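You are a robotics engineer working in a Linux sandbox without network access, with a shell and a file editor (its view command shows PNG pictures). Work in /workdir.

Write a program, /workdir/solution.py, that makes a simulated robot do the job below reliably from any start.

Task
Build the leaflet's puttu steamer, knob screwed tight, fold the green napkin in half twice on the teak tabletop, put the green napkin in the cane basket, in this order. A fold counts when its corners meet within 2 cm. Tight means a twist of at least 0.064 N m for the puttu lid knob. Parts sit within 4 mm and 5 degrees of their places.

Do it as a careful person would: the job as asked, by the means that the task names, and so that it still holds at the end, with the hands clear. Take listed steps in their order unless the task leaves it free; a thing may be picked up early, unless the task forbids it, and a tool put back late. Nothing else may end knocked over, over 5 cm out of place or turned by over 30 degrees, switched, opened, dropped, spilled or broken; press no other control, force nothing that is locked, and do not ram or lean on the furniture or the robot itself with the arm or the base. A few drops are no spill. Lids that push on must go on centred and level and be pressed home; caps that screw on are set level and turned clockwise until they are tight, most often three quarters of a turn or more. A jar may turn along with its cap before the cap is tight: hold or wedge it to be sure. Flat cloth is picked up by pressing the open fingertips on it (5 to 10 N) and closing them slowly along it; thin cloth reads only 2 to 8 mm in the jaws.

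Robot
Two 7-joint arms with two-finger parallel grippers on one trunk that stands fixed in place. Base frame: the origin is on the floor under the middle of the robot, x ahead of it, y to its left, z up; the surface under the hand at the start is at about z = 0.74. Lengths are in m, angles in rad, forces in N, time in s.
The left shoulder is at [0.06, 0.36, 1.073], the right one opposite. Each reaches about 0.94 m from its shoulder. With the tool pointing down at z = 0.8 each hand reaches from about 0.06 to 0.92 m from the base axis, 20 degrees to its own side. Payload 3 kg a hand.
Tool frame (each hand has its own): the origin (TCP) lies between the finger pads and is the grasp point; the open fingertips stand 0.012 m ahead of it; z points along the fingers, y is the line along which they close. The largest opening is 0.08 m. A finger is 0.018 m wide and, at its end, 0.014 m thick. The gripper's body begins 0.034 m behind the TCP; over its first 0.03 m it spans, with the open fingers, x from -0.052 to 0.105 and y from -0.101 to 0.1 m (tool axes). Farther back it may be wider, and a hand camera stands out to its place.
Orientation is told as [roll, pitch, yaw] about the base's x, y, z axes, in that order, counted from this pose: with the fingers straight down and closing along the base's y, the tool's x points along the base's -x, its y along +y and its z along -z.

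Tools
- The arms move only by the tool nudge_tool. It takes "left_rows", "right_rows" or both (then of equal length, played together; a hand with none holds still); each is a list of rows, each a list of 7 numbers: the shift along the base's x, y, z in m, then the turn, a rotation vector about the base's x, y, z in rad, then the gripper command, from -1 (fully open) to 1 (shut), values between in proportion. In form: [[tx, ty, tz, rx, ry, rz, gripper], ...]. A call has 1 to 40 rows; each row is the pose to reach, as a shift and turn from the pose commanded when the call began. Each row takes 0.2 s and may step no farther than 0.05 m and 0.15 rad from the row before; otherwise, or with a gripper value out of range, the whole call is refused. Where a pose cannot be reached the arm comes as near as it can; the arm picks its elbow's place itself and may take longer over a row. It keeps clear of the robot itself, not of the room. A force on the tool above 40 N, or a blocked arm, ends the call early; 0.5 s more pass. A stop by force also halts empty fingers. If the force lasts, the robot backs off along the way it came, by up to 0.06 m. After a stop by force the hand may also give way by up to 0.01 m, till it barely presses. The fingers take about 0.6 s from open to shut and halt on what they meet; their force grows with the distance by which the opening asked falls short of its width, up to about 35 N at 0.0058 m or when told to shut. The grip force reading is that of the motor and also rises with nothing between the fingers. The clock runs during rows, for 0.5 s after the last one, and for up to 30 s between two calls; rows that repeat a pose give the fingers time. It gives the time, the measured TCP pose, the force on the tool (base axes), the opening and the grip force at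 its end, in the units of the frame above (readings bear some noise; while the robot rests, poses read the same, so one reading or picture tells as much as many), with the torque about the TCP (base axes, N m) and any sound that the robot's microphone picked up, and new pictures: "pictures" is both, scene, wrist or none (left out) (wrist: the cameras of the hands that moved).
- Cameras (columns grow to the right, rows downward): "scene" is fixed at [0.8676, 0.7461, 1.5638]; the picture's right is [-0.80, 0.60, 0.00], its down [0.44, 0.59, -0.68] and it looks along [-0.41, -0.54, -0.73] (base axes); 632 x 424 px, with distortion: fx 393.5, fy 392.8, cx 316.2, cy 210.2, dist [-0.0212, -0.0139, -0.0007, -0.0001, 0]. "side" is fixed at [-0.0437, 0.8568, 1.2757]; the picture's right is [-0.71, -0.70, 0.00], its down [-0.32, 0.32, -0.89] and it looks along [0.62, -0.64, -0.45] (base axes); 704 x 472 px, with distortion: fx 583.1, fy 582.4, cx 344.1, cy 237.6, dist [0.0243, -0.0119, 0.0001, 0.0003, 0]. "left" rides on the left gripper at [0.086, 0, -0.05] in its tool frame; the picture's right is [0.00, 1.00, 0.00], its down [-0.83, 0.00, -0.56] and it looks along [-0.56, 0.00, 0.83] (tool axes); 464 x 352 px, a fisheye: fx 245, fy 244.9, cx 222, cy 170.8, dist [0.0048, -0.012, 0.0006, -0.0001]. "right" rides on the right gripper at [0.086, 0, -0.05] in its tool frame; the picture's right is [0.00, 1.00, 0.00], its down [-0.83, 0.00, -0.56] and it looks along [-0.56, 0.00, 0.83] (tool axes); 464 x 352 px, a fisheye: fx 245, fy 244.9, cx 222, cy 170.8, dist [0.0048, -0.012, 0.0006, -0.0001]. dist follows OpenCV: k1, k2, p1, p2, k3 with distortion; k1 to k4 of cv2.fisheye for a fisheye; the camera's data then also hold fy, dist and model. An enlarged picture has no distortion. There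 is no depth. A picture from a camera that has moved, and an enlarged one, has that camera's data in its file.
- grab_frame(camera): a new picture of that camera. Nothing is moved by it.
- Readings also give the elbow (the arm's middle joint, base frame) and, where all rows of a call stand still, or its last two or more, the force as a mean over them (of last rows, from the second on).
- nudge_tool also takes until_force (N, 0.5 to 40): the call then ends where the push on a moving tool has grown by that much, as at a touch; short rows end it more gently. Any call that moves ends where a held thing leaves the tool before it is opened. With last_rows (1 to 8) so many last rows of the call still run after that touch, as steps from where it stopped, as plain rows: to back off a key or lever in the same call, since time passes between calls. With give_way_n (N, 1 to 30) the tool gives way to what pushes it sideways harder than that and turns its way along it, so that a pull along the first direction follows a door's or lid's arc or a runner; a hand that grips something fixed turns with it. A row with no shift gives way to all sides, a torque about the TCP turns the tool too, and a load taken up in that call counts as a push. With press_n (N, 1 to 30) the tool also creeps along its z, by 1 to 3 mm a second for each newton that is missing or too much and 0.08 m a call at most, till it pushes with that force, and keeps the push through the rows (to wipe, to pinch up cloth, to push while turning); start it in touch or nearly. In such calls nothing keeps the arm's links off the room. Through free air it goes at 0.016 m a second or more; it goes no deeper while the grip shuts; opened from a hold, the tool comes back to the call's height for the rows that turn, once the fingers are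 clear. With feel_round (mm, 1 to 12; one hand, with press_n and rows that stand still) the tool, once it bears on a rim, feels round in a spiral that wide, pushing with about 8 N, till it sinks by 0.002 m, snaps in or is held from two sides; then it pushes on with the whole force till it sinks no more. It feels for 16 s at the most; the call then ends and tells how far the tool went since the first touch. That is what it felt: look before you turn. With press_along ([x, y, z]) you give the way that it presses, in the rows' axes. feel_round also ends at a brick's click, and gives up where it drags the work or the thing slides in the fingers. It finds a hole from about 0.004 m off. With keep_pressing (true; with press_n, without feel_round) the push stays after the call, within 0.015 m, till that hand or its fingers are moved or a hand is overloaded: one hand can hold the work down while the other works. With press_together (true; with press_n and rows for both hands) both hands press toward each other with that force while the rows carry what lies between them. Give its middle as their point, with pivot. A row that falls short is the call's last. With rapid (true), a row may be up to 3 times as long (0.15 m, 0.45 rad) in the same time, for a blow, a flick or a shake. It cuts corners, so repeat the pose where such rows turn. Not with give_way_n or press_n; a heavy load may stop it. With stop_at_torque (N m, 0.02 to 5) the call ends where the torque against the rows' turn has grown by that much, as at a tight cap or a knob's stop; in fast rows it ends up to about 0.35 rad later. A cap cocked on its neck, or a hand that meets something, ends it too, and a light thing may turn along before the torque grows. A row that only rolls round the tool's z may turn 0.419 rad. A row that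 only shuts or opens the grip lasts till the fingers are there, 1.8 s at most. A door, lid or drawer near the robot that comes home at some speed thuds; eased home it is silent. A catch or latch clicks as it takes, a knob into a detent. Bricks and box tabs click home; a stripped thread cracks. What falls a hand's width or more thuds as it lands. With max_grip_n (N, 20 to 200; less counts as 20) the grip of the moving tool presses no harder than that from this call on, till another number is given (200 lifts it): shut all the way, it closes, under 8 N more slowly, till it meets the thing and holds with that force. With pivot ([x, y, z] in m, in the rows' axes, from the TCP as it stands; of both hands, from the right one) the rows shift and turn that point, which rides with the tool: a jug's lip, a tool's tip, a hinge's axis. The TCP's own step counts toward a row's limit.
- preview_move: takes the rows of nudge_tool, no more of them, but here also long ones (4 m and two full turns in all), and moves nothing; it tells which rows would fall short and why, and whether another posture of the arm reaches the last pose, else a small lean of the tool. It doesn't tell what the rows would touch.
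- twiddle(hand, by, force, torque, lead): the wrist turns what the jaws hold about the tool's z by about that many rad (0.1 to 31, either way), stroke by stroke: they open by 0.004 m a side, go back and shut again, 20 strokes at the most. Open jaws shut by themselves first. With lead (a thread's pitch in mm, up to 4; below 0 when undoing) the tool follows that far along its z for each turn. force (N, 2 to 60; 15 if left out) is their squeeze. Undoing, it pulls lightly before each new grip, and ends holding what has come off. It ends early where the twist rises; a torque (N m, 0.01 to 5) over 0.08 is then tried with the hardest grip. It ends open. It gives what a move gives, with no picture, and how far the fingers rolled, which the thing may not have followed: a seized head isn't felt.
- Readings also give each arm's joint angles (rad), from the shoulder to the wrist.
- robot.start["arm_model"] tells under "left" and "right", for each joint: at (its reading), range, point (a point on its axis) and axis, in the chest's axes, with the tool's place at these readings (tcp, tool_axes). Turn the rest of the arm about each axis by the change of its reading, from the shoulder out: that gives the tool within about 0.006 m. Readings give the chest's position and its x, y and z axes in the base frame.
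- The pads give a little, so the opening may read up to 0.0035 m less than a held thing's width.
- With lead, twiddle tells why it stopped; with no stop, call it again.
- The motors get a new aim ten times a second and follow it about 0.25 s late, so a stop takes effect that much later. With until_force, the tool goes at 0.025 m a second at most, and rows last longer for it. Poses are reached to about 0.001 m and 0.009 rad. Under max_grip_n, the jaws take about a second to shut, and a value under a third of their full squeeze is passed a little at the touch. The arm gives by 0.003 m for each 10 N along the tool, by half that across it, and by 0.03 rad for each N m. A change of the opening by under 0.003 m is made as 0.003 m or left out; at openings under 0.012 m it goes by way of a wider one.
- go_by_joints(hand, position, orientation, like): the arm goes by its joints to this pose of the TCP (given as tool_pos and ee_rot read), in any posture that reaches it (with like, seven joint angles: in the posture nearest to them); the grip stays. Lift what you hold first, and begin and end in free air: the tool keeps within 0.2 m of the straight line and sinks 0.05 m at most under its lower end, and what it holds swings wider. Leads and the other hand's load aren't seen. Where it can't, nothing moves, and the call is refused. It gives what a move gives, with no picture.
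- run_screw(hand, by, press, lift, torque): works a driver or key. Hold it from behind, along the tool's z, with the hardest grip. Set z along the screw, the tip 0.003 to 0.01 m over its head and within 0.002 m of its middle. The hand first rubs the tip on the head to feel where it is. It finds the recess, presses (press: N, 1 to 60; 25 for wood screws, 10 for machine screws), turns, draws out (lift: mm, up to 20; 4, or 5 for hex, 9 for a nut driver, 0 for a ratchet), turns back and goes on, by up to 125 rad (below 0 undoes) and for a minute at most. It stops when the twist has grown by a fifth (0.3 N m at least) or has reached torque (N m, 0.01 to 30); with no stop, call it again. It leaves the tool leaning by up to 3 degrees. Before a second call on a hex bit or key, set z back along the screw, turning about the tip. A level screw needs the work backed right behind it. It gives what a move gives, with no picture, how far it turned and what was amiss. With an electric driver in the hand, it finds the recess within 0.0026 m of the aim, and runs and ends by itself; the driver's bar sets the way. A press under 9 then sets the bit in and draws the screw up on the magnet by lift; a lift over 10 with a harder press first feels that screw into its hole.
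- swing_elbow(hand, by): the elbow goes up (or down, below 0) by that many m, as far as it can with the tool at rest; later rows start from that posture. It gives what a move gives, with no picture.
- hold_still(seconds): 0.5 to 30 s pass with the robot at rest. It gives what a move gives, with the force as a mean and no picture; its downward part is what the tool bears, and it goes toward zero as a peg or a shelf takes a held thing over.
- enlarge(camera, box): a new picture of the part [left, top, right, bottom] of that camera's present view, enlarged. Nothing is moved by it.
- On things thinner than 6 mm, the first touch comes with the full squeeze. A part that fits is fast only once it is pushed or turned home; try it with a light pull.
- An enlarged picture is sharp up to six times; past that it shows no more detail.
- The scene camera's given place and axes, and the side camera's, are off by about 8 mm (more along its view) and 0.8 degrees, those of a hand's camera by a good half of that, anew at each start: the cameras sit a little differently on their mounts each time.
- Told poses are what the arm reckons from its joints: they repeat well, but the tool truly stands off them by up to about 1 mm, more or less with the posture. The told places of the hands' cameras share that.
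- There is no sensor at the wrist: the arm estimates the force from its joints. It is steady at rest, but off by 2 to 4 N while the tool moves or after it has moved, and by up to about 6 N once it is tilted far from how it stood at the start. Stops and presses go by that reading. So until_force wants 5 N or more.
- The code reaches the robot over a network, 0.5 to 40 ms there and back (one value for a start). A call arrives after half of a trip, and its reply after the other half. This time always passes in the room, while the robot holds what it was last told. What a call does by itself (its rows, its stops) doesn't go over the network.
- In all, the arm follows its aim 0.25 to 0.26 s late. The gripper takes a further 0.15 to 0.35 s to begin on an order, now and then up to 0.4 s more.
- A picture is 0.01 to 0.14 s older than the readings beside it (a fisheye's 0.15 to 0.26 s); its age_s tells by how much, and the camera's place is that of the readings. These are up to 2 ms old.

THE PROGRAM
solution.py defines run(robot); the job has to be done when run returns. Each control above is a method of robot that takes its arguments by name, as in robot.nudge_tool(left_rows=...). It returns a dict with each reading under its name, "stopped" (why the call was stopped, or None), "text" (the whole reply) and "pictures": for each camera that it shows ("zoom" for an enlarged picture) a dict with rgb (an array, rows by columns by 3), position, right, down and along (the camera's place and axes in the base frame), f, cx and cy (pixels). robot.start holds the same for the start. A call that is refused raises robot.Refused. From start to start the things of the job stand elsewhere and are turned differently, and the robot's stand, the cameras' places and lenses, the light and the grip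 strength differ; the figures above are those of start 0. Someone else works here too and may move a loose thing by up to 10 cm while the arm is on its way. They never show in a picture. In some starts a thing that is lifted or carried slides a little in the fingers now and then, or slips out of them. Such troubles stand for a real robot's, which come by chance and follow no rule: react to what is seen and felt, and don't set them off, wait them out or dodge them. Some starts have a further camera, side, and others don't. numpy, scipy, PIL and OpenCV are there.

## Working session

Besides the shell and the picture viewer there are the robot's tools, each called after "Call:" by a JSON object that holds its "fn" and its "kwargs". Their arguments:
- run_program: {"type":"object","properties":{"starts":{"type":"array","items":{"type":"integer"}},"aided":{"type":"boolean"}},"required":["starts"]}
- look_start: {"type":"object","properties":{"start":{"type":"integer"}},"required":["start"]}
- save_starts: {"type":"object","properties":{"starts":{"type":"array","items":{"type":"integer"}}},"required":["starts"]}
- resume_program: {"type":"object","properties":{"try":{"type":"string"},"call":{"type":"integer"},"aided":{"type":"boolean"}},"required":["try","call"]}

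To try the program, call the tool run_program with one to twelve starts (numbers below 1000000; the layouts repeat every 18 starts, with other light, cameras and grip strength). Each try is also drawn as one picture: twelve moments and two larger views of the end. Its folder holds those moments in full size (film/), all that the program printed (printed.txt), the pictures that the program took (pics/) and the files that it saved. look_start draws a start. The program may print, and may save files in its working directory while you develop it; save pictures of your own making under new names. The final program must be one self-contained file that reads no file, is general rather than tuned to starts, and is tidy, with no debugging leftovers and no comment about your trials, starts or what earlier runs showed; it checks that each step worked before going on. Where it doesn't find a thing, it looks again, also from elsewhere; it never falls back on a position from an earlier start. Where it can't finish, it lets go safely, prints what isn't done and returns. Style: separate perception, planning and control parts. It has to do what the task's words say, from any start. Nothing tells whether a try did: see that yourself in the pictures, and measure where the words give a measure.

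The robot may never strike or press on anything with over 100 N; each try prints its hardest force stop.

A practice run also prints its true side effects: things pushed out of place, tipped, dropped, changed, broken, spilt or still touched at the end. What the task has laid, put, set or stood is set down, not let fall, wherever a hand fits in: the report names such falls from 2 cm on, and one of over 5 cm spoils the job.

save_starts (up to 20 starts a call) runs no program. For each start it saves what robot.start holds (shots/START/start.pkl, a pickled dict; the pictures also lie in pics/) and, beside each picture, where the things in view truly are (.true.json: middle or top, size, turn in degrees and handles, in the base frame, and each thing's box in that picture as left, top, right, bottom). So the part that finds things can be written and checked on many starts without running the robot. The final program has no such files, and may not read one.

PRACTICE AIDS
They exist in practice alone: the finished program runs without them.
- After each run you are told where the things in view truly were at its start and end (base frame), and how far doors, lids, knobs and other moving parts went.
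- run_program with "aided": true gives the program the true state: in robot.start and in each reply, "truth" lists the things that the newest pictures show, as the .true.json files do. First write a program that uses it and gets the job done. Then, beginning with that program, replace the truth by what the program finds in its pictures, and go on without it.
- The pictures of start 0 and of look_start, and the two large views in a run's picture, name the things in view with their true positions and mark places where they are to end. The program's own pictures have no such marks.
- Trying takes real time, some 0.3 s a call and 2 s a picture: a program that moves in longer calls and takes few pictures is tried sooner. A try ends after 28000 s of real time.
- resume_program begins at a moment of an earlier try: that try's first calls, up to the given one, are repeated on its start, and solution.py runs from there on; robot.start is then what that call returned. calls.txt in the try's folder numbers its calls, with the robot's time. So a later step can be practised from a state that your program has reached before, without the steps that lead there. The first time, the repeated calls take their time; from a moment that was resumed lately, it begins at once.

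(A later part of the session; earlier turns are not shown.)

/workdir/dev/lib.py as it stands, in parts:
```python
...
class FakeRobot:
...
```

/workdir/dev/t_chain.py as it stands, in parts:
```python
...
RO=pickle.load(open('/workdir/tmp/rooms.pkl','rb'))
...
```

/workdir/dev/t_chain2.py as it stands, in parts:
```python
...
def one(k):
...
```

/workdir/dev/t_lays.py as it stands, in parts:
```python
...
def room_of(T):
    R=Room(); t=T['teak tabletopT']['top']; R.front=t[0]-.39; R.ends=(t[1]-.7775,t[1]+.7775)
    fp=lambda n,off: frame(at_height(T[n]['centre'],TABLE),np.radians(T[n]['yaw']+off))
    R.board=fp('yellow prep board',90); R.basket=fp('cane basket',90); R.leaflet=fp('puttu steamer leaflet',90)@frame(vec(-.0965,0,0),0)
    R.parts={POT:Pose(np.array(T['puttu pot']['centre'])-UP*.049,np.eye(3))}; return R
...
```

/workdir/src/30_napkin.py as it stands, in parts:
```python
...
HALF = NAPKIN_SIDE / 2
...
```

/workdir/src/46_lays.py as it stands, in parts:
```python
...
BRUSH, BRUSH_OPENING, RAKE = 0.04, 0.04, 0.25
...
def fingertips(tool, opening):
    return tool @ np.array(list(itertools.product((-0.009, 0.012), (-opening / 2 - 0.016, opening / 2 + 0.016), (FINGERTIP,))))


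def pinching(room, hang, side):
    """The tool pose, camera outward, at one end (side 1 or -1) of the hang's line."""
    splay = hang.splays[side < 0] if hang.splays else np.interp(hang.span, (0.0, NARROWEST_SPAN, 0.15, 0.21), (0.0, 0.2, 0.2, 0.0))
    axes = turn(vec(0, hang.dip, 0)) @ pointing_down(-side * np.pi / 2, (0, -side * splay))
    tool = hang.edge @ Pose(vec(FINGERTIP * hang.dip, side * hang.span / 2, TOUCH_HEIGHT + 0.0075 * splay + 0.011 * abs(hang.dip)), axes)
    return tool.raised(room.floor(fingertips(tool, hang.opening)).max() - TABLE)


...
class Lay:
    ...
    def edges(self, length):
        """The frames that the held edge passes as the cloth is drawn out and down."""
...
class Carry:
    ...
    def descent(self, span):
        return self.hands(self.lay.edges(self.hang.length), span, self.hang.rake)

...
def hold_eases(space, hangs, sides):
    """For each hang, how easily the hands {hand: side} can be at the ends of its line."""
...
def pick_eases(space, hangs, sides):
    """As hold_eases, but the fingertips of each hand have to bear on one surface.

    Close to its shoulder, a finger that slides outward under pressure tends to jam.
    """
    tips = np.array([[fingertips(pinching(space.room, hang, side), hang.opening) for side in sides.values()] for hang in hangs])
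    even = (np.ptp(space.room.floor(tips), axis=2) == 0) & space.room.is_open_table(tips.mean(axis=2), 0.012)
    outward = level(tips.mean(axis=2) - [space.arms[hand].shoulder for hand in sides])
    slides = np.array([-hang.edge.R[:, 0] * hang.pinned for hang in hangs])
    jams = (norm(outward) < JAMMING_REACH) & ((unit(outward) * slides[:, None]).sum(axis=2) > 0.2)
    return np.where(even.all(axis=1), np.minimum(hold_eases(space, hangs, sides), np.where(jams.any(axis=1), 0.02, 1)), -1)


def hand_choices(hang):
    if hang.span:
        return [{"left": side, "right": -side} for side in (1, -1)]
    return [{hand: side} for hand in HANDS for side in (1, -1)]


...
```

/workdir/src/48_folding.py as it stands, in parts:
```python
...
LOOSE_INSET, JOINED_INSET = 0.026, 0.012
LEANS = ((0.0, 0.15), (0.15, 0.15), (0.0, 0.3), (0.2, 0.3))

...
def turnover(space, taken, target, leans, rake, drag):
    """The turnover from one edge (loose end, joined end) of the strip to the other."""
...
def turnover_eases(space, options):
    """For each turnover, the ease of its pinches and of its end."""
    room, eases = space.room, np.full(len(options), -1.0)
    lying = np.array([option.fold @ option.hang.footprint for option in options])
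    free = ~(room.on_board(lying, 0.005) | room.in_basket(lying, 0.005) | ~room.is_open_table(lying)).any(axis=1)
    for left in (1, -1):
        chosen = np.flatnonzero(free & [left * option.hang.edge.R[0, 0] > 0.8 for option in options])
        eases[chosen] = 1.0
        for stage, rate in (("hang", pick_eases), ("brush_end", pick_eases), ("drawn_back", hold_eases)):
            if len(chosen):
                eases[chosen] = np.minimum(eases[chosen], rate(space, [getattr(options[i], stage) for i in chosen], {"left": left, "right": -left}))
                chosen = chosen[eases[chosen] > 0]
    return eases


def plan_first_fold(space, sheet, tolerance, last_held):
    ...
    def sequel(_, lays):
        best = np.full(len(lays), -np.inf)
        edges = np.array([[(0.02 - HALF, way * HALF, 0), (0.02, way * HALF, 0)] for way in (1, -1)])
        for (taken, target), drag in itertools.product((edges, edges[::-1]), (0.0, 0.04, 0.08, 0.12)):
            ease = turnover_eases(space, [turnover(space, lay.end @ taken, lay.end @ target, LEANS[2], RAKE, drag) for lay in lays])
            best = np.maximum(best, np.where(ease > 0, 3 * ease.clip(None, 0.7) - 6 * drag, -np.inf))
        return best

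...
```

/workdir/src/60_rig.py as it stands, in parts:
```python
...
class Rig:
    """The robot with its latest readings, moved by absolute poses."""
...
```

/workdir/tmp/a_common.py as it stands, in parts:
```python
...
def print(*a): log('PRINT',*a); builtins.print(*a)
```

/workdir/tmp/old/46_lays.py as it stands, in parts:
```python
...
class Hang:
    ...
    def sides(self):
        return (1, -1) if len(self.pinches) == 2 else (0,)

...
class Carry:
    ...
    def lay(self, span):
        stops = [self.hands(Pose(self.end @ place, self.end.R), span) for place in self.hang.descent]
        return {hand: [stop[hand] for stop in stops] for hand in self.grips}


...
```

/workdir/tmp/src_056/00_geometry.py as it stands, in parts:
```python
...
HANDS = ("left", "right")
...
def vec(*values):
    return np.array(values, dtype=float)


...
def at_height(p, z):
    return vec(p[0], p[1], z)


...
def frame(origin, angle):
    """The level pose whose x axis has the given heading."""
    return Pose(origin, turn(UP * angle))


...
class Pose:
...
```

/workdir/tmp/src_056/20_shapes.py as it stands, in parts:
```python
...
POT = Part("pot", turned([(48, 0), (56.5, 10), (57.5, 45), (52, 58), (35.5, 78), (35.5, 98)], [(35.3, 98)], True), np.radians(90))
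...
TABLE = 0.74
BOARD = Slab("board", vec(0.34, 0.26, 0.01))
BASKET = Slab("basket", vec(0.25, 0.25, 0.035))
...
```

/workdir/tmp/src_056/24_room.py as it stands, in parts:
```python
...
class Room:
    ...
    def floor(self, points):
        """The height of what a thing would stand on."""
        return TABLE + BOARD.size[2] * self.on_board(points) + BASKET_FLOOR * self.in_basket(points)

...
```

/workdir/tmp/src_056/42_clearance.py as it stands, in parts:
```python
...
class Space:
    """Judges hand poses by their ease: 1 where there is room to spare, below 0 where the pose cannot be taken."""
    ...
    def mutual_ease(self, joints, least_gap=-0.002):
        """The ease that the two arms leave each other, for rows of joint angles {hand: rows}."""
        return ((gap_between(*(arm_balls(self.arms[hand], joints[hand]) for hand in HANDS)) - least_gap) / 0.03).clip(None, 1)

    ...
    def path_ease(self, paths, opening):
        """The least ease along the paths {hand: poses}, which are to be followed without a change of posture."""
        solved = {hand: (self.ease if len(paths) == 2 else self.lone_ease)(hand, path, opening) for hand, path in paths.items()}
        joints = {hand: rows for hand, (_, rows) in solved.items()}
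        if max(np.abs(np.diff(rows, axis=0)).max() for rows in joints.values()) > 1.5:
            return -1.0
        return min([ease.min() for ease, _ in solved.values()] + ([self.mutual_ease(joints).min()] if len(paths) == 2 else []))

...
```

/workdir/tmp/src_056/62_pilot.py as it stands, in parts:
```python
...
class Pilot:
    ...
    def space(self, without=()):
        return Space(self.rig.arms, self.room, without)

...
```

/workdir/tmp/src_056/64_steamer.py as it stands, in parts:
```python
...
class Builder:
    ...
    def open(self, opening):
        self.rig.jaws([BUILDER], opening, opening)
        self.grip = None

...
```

```bash
cd /workdir; sed -n 30,75p src/00_geometry.py | grep -v '^$'; sed -i 's/    outward = level(tips.mean(axis=2) - \[space.arms\[hand\].shoulder for hand in sides\])/    outward = (tips.mean(axis=2) - [space.arms[hand].shoulder for hand in sides]) * (1, 1, 0)/' src/46_lays.py; time python3 dev/t_chain2.py
```

```text
    return "right" if hand == "left" else "left"
def vec(*values):
    return np.array(values, dtype=float)
def norm(v):
    return np.linalg.norm(v, axis=-1)
def unit(v):
    v = np.asarray(v, dtype=float)
    return v / np.maximum(norm(v), 1e-12)[..., None]
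def level(v):
    """The horizontal part of a vector."""
    return vec(v[0], v[1], 0.0)
def at_height(p, z):
    return vec(p[0], p[1], z)
def heading(v):
    return float(np.arctan2(v[1], v[0]))
def toward(angle):
    return vec(np.cos(angle), np.sin(angle), 0.0)
def wrap(angle):
    return (angle + np.pi) % (2 * np.pi) - np.pi
def angle_between(a, b):
    return float(np.arccos(np.clip(unit(a) @ unit(b), -1.0, 1.0)))
def frame(origin, angle):
    """The level pose whose x axis has the given heading."""
    return Pose(origin, turn(UP * angle))
 0 0.295 hem 0>0(0.40,0.02)P m0.6 e0.8 | f1 -90>-75(0.29,0.02) m-0.0 e1.0 3s | f2 15>15(0.13,0.05) m0.0 e0.5 (0.0, 0.3) rk0.25 dr0.00 | st 150>128(0.15,-0.26) m0.0 e1.0 ['right']
 1 0.345 hem 0>0(0.37,0.20)P m1.0 e0.9 | f1 -90>-83(0.23,0.14) m-0.0 e1.0 3s | f2 -172>-172(0.33,0.22) m0.0 e0.0 (0.15, 0.0) rk0.25 dr0.04 | st 52>-32(0.22,-0.20) m0.0 e1.0 ['left']
 2 0.345 hem 0>7(0.39,0.14)P m0.2 e0.9 | f1 98>98(0.21,0.18) m-0.0 e1.0 6s | f2 8>8(0.11,0.10) m0.0 e0.8 (0.0, 0.3) rk0.00 dr0.04 | st -128>-146(0.15,-0.29) m0.0 e1.0 ['left']
 3 0.295 hem 0>0(0.40,0.07)P m1.0 e0.9 | f1 -90>90(0.31,0.13) m-0.0 e1.0 3s | f2 0>0(0.16,0.06) m0.0 e0.7 (0.0, 0.15) rk0.00 dr0.00 | st -135>-129(0.19,-0.34) m0.0 e1.0 ['right']
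 4 0.245 hem 0>-8(0.39,0.05)P m0.7 e0.9 | f1 -98>-120(0.27,0.00) m-0.0 e1.0 3s | f2 -30>-30(0.18,0.13) m0.0 e0.9 (0.0, 0.15) rk0.00 dr0.00 | st 105>58(0.21,-0.21) m0.0 e1.0 ['right']
 5 0.395 hem NONE
 6 0.295 hem 0>0(0.37,0.04)P m-0.1 e0.8 | f1 -90>-120(0.26,-0.03) m-0.0 e1.0 4s | f2 150>150(0.28,0.03) m0.0 e1.0 (0.15, 0.0) rk0.25 dr0.16 | st 15>49(0.23,-0.25) m0.0 e1.0 ['left']
 7 0.345 hem 0>0(0.36,0.25)P m-0.4 e0.8 | f1 -90>-90(0.22,0.17) m-0.0 e1.0 3s | f2 180>180(0.26,0.23) m0.0 e0.0 (0.15, 0.15) rk0.00 dr0.10 | st 45>-35(0.23,-0.13) m0.0 e1.0 ['left']
 8 0.345 hem 0>0(0.39,0.15)P m0.7 e0.8 | f1 90>98(0.21,0.29) m-0.0 e1.0 6s | f2 -172>-172(0.30,0.24) m0.0 e0.0 (0.15, 0.0) rk0.25 dr0.06 | st -37>-41(0.22,-0.21) m-0.1 e1.0 ['left']
 9 0.345 hem 0>0(0.37,0.10)P m0.7 e0.8 | f1 -90>90(0.23,0.20) m-0.0 e0.1 3s | f2 -0>0(0.13,0.13) m0.0 e0.8 (0.0, 0.3) rk0.00 dr0.04 | st -135>-133(0.14,-0.29) m0.0 e1.0 ['left']
10 0.295 hem 0>-15(0.40,0.16)P m0.9 e0.8 | f1 165>90(0.25,0.27) m-0.0 e0.9 9s | f2 0>-0(0.12,0.20) m0.0 e0.5 (0.0, 0.3) rk0.25 dr0.02 | st -135>-143(0.09,-0.18) m0.0 e1.0 ['left']
11 0.345 hem 0>7(0.37,0.25)P m-0.2 e0.8 | f1 -83>-90(0.22,0.11) m-0.0 e1.0 4s | f2 NONE
12 0.245 hem 0>0(0.37,0.05)P m1.0 e1.0 | f1 -90>-120(0.29,0.02) m-0.0 e1.0 4s | f2 -30>-30(0.19,0.15) m0.0 e1.0 (0.0, 0.15) rk0.00 dr0.00 | st NONE
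13 0.295 hem 0>-15(0.40,0.06)P m0.4 e0.8 | f1 -105>-105(0.23,0.04) m-0.0 e1.0 3s | f2 -15>-15(0.11,0.15) m0.0 e0.9 (0.0, 0.15) rk0.00 dr0.00 | st 120>122(0.14,-0.16) m0.0 e1.0 ['right']
14 0.345 hem 0>0(0.36,0.21)P m0.7 e0.9 | f1 -90>-90(0.21,0.14) m-0.0 e1.0 3s | f2 0>-0(0.08,0.20) m0.0 e0.5 (0.0, 0.3) rk0.00 dr0.02 | st 135>136(0.20,-0.11) m0.0 e1.0 ['right']
15 0.245 hem 0>0(0.42,0.20)P m-0.1 e0.6 | f1 -90>-83(0.28,0.15) m-0.0 e1.0 3s | f2 8>8(0.16,0.20) m0.0 e0.5 (0.0, 0.3) rk0.00 dr0.04 | st 143>167(0.13,-0.14) m0.0 e1.0 ['right']
16 0.295 hem 0>0(0.37,0.08)P m1.0 e1.0 | f1 -90>-105(0.23,0.03) m-0.0 e1.0 4s | f2 -15>-15(0.11,0.13) m0.0 e0.8 (0.0, 0.15) rk0.00 dr0.00 | st 120>138(0.16,-0.22) m0.0 e1.0 ['right']
17 0.245 hem 0>-8(0.43,0.11)P m1.0 e0.7 | f1 -98>-105(0.23,0.08) m-0.0 e1.0 4s | f2 -15>-15(0.15,0.17) m0.0 e1.0 (0.0, 0.15) rk0.00 dr0.04 | st 120>136(0.12,-0.17) m0.0 e1.0 ['right']
real	1m3.589s
user	1m59.610s
sys	0m0.669s
```

```bash
cd /workdir; cat > dev/sub.py <<'E'
def sub(p,*pairs):
    p='/workdir/'+p; s=open(p).read()
    for a,b in zip(pairs[::2],pairs[1::2]):
        assert s.count(a)==1,(p,a,s.count(a)); s=s.replace(a,b)
    open(p,'w').write(s)
E
python3 - <<'E'
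exec(open('/workdir/dev/sub.py').read())
sub('src/48_folding.py',
'LEANS = ((0.0, 0.15), (0.15, 0.15), (0.0, 0.3), (0.2, 0.3))','LEANS = ((0.0, 0.15), (0.15, 0.0), (0.0, 0.3), (0.15, 0.15), (0.2, 0.3))',
'''        for stage, rate in (("hang", pick_eases), ("brush_end", pick_eases), ("drawn_back", hold_eases)):
''','''        for stage, rate in (("hang", pick_eases), ("brush_end", brush_eases), ("drawn_back", hold_eases)):
''',
'''        for (taken, target), drag in itertools.product((edges, edges[::-1]), (0.0, 0.04, 0.08, 0.12)):
            ease = turnover_eases(space, [turnover(space, lay.end @ taken, lay.end @ target, LEANS[2], RAKE, drag) for lay in lays])
            best = np.maximum(best, np.where(ease > 0, 3 * ease.clip(None, 0.7) - 6 * drag, -np.inf))
''','''        for drag, (taken, target), leans in itertools.product((0.0, 0.04, 0.08, 0.12), (edges, edges[::-1]), LEANS[:3]):
            if best.max() < 2.1 - 6 * drag - 0.5:
                ease = turnover_eases(space, [turnover(space, lay.end @ taken, lay.end @ target, leans, RAKE, drag) for lay in lays])
                best = np.maximum(best, np.where(ease > 0, 3 * ease.clip(None, 0.7) - 6 * drag - 2 * sum(leans), -np.inf))
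''')
sub('src/46_lays.py',
'''def hand_choices(hang):''','''def brush_eases(space, hangs, sides):
    """As hold_eases, but the fingertips have to be clear of the board and the basket."""
    tips = np.array([[fingertips(pinching(space.room, hang, side), hang.opening) for side in sides.values()] for hang in hangs])
    return np.where(space.room.floor(tips).max(axis=(1, 2)) == TABLE, hold_eases(space, hangs, sides), -1)


def hand_choices(hang):''')
sub('src/48_folding.py',"if best.max() < 2.1 - 6 * drag - 0.5:","if best.max() < 1.6 - 6 * drag or not drag:")
E
time python3 dev/t_chain2.py 1 5 7 8 11 12 6 9; python3 - <<'E'
exec(open('/workdir/dev/t_chain.py').read().split("def one(k)")[0])
for k in sorted(RO):
    R=room_of(RO[k]); b=R.basket@BASKET.corners; o=R.board@BOARD.corners
    print(k,'X0 %.3f'%R.front,'basket x %.2f..%.2f left %.2f'%(b[:,0].min()-R.front,b[:,0].max()-R.front,b[:,1].max()),'board right %.2f'%o[:,1].min(),'leaflet x %.2f y %.2f'%(R.leaflet.p[0]-R.front,R.leaflet.p[1]-.21))
E
```

```text
 1 0.345 hem 0>0(0.37,0.20)P m1.0 e0.9 | f1 -90>-83(0.23,0.06) m-0.0 e1.0 2s | f2 -172>-172(0.37,0.14) m0.0 e0.0 (0.0, 0.15) rk0.25 dr0.00 | st 52>-32(0.22,-0.20) m0.0 e1.0 ['left']
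 5 0.395 hem NONE
 7 0.345 hem 0>0(0.36,0.25)P m-0.4 e0.8 | f1 -90>-98(0.21,0.13) m-0.0 e1.0 2s | f2 -8>-8(0.07,0.21) m0.0 e0.7 (0.0, 0.15) rk0.00 dr0.00 | st 128>145(0.12,-0.05) m0.0 e1.0 ['right']
 8 0.345 hem 0>0(0.39,0.15)P m0.7 e0.8 | f1 -90>-83(0.23,0.05) m-0.0 e1.0 2s | f2 -172>-172(0.37,0.14) m0.0 e0.0 (0.0, 0.15) rk0.25 dr0.00 | st 52>139(0.12,-0.12) m0.0 e1.0 ['left']
11 0.345 hem 0>7(0.37,0.25)P m-0.2 e0.8 | f1 -83>-90(0.22,0.11) m-0.0 e1.0 3s | f2 NONE
12 0.245 hem 0>0(0.37,0.05)P m1.0 e1.0 | f1 -90>-105(0.32,-0.09) m-0.0 e1.0 3s | f2 -15>-15(0.20,0.01) m0.0 e0.7 (0.15, 0.0) rk0.00 dr0.00 | st 120>135(0.14,-0.28) m0.0 e1.0 ['right']
 6 0.295 hem 0>0(0.37,0.04)P m-0.1 e0.8 | f1 -90>-112(0.26,-0.08) m-0.0 e1.0 4s | f2 158>158(0.42,-0.07) m0.0 e1.0 (0.15, 0.0) rk0.25 dr0.00 | st 22>49(0.23,-0.25) m0.0 e0.4 ['right']
 9 0.345 hem 0>0(0.37,0.10)P m0.7 e0.8 | f1 -90>-98(0.25,-0.04) m-0.0 e0.1 3s | f2 -8>-8(0.12,0.04) m0.0 e0.7 (0.15, 0.0) rk0.00 dr0.00 | st 128>137(0.14,-0.19) m0.0 e1.0 ['right']
0 X0 0.295 basket x 0.05..0.33 left -0.17 board right 0.23 leaflet x 0.46 y 0.17
1 X0 0.345 basket x 0.02..0.32 left -0.02 board right 0.40 leaflet x 0.47 y 0.41
2 X0 0.345 basket x 0.06..0.35 left -0.11 board right 0.25 leaflet x 0.50 y 0.22
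3 X0 0.295 basket x 0.10..0.37 left -0.15 board right 0.27 leaflet x 0.50 y 0.24
4 X0 0.245 basket x 0.02..0.32 left -0.12 board right 0.30 leaflet x 0.44 y 0.30
5 X0 0.395 basket x 0.10..0.41 left 0.02 board right 0.39 leaflet x 0.41 y 0.39
6 X0 0.295 basket x 0.05..0.32 left -0.16 board right 0.21 leaflet x 0.42 y 0.21
7 X0 0.345 basket x 0.03..0.32 left 0.06 board right 0.43 leaflet x 0.42 y 0.42
8 X0 0.345 basket x 0.04..0.31 left -0.04 board right 0.36 leaflet x 0.49 y 0.36
9 X0 0.345 basket x 0.06..0.32 left -0.11 board right 0.31 leaflet x 0.49 y 0.28
10 X0 0.295 basket x 0.01..0.29 left 0.01 board right 0.44 leaflet x 0.49 y 0.40
11 X0 0.345 basket x 0.08..0.34 left -0.00 board right 0.35 leaflet x 0.43 y 0.34
12 X0 0.245 basket x 0.06..0.31 left -0.20 board right 0.27 leaflet x 0.46 y 0.22
13 X0 0.295 basket x 0.02..0.32 left -0.07 board right 0.31 leaflet x 0.46 y 0.30
14 X0 0.345 basket x 0.12..0.37 left -0.03 board right 0.43 leaflet x 0.43 y 0.42
15 X0 0.245 basket x 0.02..0.37 left 0.02 board right 0.35 leaflet x 0.49 y 0.37
16 X0 0.295 basket x 0.08..0.34 left -0.13 board right 0.32 leaflet x 0.43 y 0.28
17 X0 0.245 basket x 0.04..0.30 left -0.09 board right 0.37 leaflet x 0.42 y 0.37
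real	0m24.813s
user	0m42.129s
sys	0m0.319s
```

```bash
cd /workdir; cat > tmp/t6.py <<'E'
exec(open('/workdir/dev/t_chain2.py').read().split("def one(k):\n    T=RO")[0])
k=int(sys.argv[1]); R=room_of(RO[k]); arms=Rig(FakeRobot(0)).arms
R.parts={POT:Pose(at_height(R.board.p+vec(.0,.25,0),TABLE),np.eye(3))}; S=Space(arms,R)
for x,y,a in eval(sys.argv[2]):
    end=frame(vec(R.front+x,y,TABLE),np.radians(a)); edges=np.array([[(0.02-HALF,w*HALF,0),(0.02,w*HALF,0)] for w in (1,-1)])
    E=[end@e for e in edges]; E.sort(key=lambda e:-e[0,0]); print(x,y,a)
    for leans in LEANS[:3]+((-.15,.3),):
        out=[]
        for rake in (-.25,0,RAKE):
            o=turnover(S,E[0],E[1],leans,rake,0); sd=o.sides; st=[]
            for h in (o.hang,o.brush_end)[rake!=-.25:]:
                r=[S.ease(hd,[pinching(R,h,s)],h.opening) for hd,s in sd.items()]
                st.append('(%.1f %.1f m%.1f)'%(r[0][0][0],r[1][0][0],S.mutual_ease({hd:q[1] for hd,q in zip(sd,r)})[0]))
            ho,de=o.hoist,o.descent(o.hang.span)
            out.append(' '.join(st)+' path %.1f'%S.path_ease({h:ho[h]+de[h] for h in HANDS},0))
        print('  ',leans,' | '.join(out))
E
python3 tmp/t6.py 1 "[(.19,.04,-90),(.205,.04,-90),(.19,.08,-90),(.21,.04,-98)]"; python3 tmp/t6.py 11 "[(.19,.06,-90),(.22,.11,-90)]";  python3 tmp/t6.py 5 "[(.19,.06,-90),(.19,.1,-90)]"
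```

```text
0.19 0.04 -90
   (0.0, 0.15) (1.0 1.0 m0.8) (1.0 0.4 m1.0) path -0.2 | (1.0 -0.4 m-0.0) path 0.2 | (1.0 -0.7 m0.1) path -0.4
   (0.15, 0.0) (1.0 1.0 m0.7) (0.2 1.0 m1.0) path 0.9 | (1.0 0.8 m-0.1) path 0.5 | (1.0 0.1 m0.1) path 0.3
   (0.0, 0.3) (1.0 0.9 m1.0) (1.0 -0.4 m1.0) path -1.1 | (1.0 -0.8 m-0.6) path -1.0 | (1.0 -1.2 m0.3) path -1.1
   (-0.15, 0.3) (1.0 0.9 m0.7) (1.0 -0.4 m1.0) path -1.1 | (1.0 -0.8 m-0.3) path -1.0 | (1.0 -1.2 m0.2) path -1.1
0.205 0.04 -90
   (0.0, 0.15) (1.0 1.0 m0.8) (1.0 0.2 m1.0) path -0.4 | (1.0 -0.4 m0.4) path 0.2 | (1.0 -0.8 m0.2) path -0.4
   (0.15, 0.0) (1.0 1.0 m0.7) (0.5 1.0 m1.0) path 0.8 | (1.0 0.8 m0.1) path 0.5 | (1.0 0.1 m0.2) path 0.4
   (0.0, 0.3) (1.0 1.0 m1.0) (1.0 -0.9 m1.0) path -1.2 | (1.0 -1.2 m-0.2) path -0.9 | (1.0 -1.4 m0.3) path -1.1
   (-0.15, 0.3) (1.0 1.0 m0.7) (1.0 -0.9 m1.0) path -1.2 | (1.0 -1.2 m-0.2) path -0.9 | (1.0 -1.4 m0.2) path -1.1
0.19 0.08 -90
   (0.0, 0.15) (1.0 1.0 m0.9) (0.1 1.0 m1.0) path -1.0 | (0.8 1.0 m1.0) path 1.0 | (1.0 1.0 m0.3) path 0.5
   (0.15, 0.0) (1.0 1.0 m0.7) (-0.1 1.0 m1.0) path 0.4 | (1.0 1.0 m-0.4) path 0.3 | (1.0 1.0 m0.2) path 0.4
   (0.0, 0.3) (1.0 1.0 m1.0) (0.1 0.7 m1.0) path -1.0 | (0.8 1.0 m1.0) path 0.6 | (1.0 0.5 m0.3) path 0.6
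   (-0.15, 0.3) (1.0 1.0 m0.8) (1.0 0.7 m1.0) path 1.0 | (1.0 1.0 m0.4) path 0.8 | (1.0 0.5 m0.4) path 0.4
0.21 0.04 -98
   (0.0, 0.15) (1.0 1.0 m0.8) (0.8 1.0 m1.0) path 0.6 | (1.0 1.0 m1.0) path -0.0 | (1.0 0.8 m0.4) path -0.5
   (0.15, 0.0) (1.0 1.0 m0.8) (0.7 1.0 m1.0) path -1.0 | (1.0 1.0 m-0.0) path 0.7 | (1.0 1.0 m0.5) path 0.5
   (0.0, 0.3) (1.0 0.8 m1.0) (0.8 0.7 m1.0) path -0.4 | (1.0 0.6 m0.1) path -0.8 | (1.0 0.2 m0.4) path -1.0
   (-0.15, 0.3) (1.0 0.8 m0.6) (1.0 0.7 m1.0) path -0.4 | (1.0 0.6 m0.6) path -0.8 | (1.0 0.2 m0.3) path -1.0
0.19 0.06 -90
   (0.0, 0.15) (1.0 -0.2 m0.8) (1.0 1.0 m1.0) path 0.9 | (0.9 1.0 m1.0) path -0.0 | (1.0 1.0 m0.2) path -0.4
   (0.15, 0.0) (1.0 1.0 m0.7) (0.1 1.0 m1.0) path 0.7 | (1.0 1.0 m-0.3) path 0.5 | (1.0 1.0 m0.1) path 0.4
   (0.0, 0.3) (1.0 -1.2 m1.0) (1.0 0.7 m1.0) path -0.1 | (0.9 1.0 m1.0) path -0.6 | (1.0 0.5 m0.3) path -1.1
   (-0.15, 0.3) (1.0 -1.2 m0.8) (1.0 0.7 m1.0) path -0.1 | (1.0 1.0 m0.0) path -0.6 | (1.0 0.5 m0.3) path -1.1
0.22 0.11 -90
   (0.0, 0.15) (1.0 -0.2 m1.0) (0.3 1.0 m1.0) path 0.5 | (-0.2 1.0 m1.0) path 0.1 | (1.0 1.0 m0.5) path -0.0
   (0.15, 0.0) (0.9 -0.3 m1.0) (0.2 1.0 m1.0) path 0.4 | (1.0 1.0 m-0.4) path 0.4 | (0.9 1.0 m0.3) path 0.5
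   (0.0, 0.3) (1.0 0.6 m1.0) (0.3 0.7 m1.0) path -0.2 | (-0.2 1.0 m1.0) path -0.4 | (1.0 0.5 m0.6) path -0.5
   (-0.15, 0.3) (1.0 0.6 m1.0) (1.0 0.7 m1.0) path -0.2 | (1.0 1.0 m1.0) path -0.4 | (1.0 0.5 m0.5) path -0.5
0.19 0.06 -90
   (0.0, 0.15) (1.0 -0.3 m0.8) (1.0 1.0 m1.0) path 1.0 | (1.0 1.0 m1.0) path 1.0 | (1.0 1.0 m0.3) path 0.5
   (0.15, 0.0) (1.0 -0.2 m0.9) (0.8 1.0 m1.0) path 1.0 | (1.0 1.0 m0.3) path 0.6 | (1.0 1.0 m0.3) path 0.4
   (0.0, 0.3) (1.0 -1.2 m1.0) (1.0 0.7 m1.0) path -0.2 | (1.0 1.0 m0.3) path 0.8 | (1.0 0.5 m0.5) path 0.7
   (-0.15, 0.3) (1.0 -1.2 m0.8) (1.0 0.7 m1.0) path -0.2 | (1.0 1.0 m0.4) path 0.8 | (1.0 0.5 m0.3) path 0.4
0.19 0.1 -90
   (0.0, 0.15) (1.0 -0.3 m1.0) (0.7 1.0 m1.0) path -1.0 | (1.0 1.0 m1.0) path 1.0 | (1.0 1.0 m0.5) path 0.6
   (0.15, 0.0) (1.0 -0.4 m1.0) (0.6 1.0 m1.0) path -1.0 | (1.0 1.0 m-0.0) path 0.6 | (1.0 1.0 m0.4) path 0.5
   (0.0, 0.3) (1.0 -0.2 m1.0) (0.7 0.7 m1.0) path -1.0 | (1.0 1.0 m0.3) path 0.9 | (1.0 0.5 m0.6) path 0.9
   (-0.15, 0.3) (1.0 -0.2 m1.0) (1.0 0.7 m1.0) path -0.2 | (1.0 1.0 m0.9) path 1.0 | (1.0 0.5 m0.5) path 0.5
```

```bash
cd /workdir && ls src dev tmp | head -150 && wc -l src/*.py
```

```text
dev:
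base.py
dbg.py
exp.sh
fake.py
lib.py
mk.sh
nap_draw.py
off.py
plaid.py
prof.py
saved.py
seq.py
sub.py
sum.py
t_T.py
t_asm.py
t_cal.py
t_centre.py
t_chain.py
t_chain2.py
t_col.py
t_cup.py
t_dry.py
t_find.py
t_gap.py
t_gap2.py
t_handle.py
t_knob.py
t_knob2.py
t_knob3.py
t_knobplan.py
t_lay.py
t_lays.py
t_leaf.py
t_nap.py
t_plan.py
t_room.py
t_seq.py
t_sheet.py
t_wall.py
tile.py
v.sh

src:
00_geometry.py
10_camera.py
20_shapes.py
22_fit.py
24_room.py
30_napkin.py
40_kinematics.py
42_clearance.py
44_grasps.py
46_lays.py
47_spreading.py
48_folding.py
60_rig.py
62_pilot.py
64_steamer.py
66_cloth.py

tmp:
24_new.py
24_new2.py
a.png
a_common.py
c_common.py
cl_short.py
cop.py
crop.py
d.py
d1.py
d2.py
d3.py
dbgk.py
dry
dry.py
e.py
e1.py
e2.py
e3.py
e4.py
e_asm.py
e_b1.py
e_c2.py
e_c3.py
e_c4.py
e_cloth.py
e_f1.py
e_fold.py
e_k2.py
e_k3.py
e_k4.py
e_k5.py
e_t1.py
e_w.py
f_common.py
gaps.pkl
h0.png
h01.png
h02.png
h03.png
h1.png
h12.png
h13.png
h14.png
k_common.py
lay.py
leaf.pkl
log.txt
n_009_start16_l1.png
n_009_start4_l1.png
n_009_start9_l1.png
n_017_start4_t0.png
n_017_start4_t1.png
n_022_start16_a0.png
n_022_start16_a1.png
n_022_start16_a2.png
n_022_start16_a3.png
n_022_start16_a4.png
n_022_start16_a5.png
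n_022_start4_a0.png
n_022_start4_a1.png
n_022_start4_a2.png
n_022_start4_a3.png
n_022_start9_a1.png
n_022_start9_a2.png
n_025_start16_b1.png
n_025_start16_b2.png
n_025_start16_b3.png
o0
o1
o1.txt
o2.txt
old
p0.png
p1.png
p2.png
p3.png
p_common.py
p_scene.png
p_side.png
pl
q.py
q2.py
r19.png
r20.png
r21.png
r22.png
   127 src/00_geometry.py
   122 src/10_camera.py
   146 src/20_shapes.py
    90 src/22_fit.py
   277 src/24_room.py
   207 src/30_napkin.py
    57 src/40_kinematics.py
   184 src/42_clearance.py
   192 src/44_grasps.py
   279 src/46_lays.py
   140 src/47_spreading.py
   143 src/48_folding.py
   121 src/60_rig.py
   145 src/62_pilot.py
   281 src/64_steamer.py
   253 src/66_cloth.py
  2764 total
```

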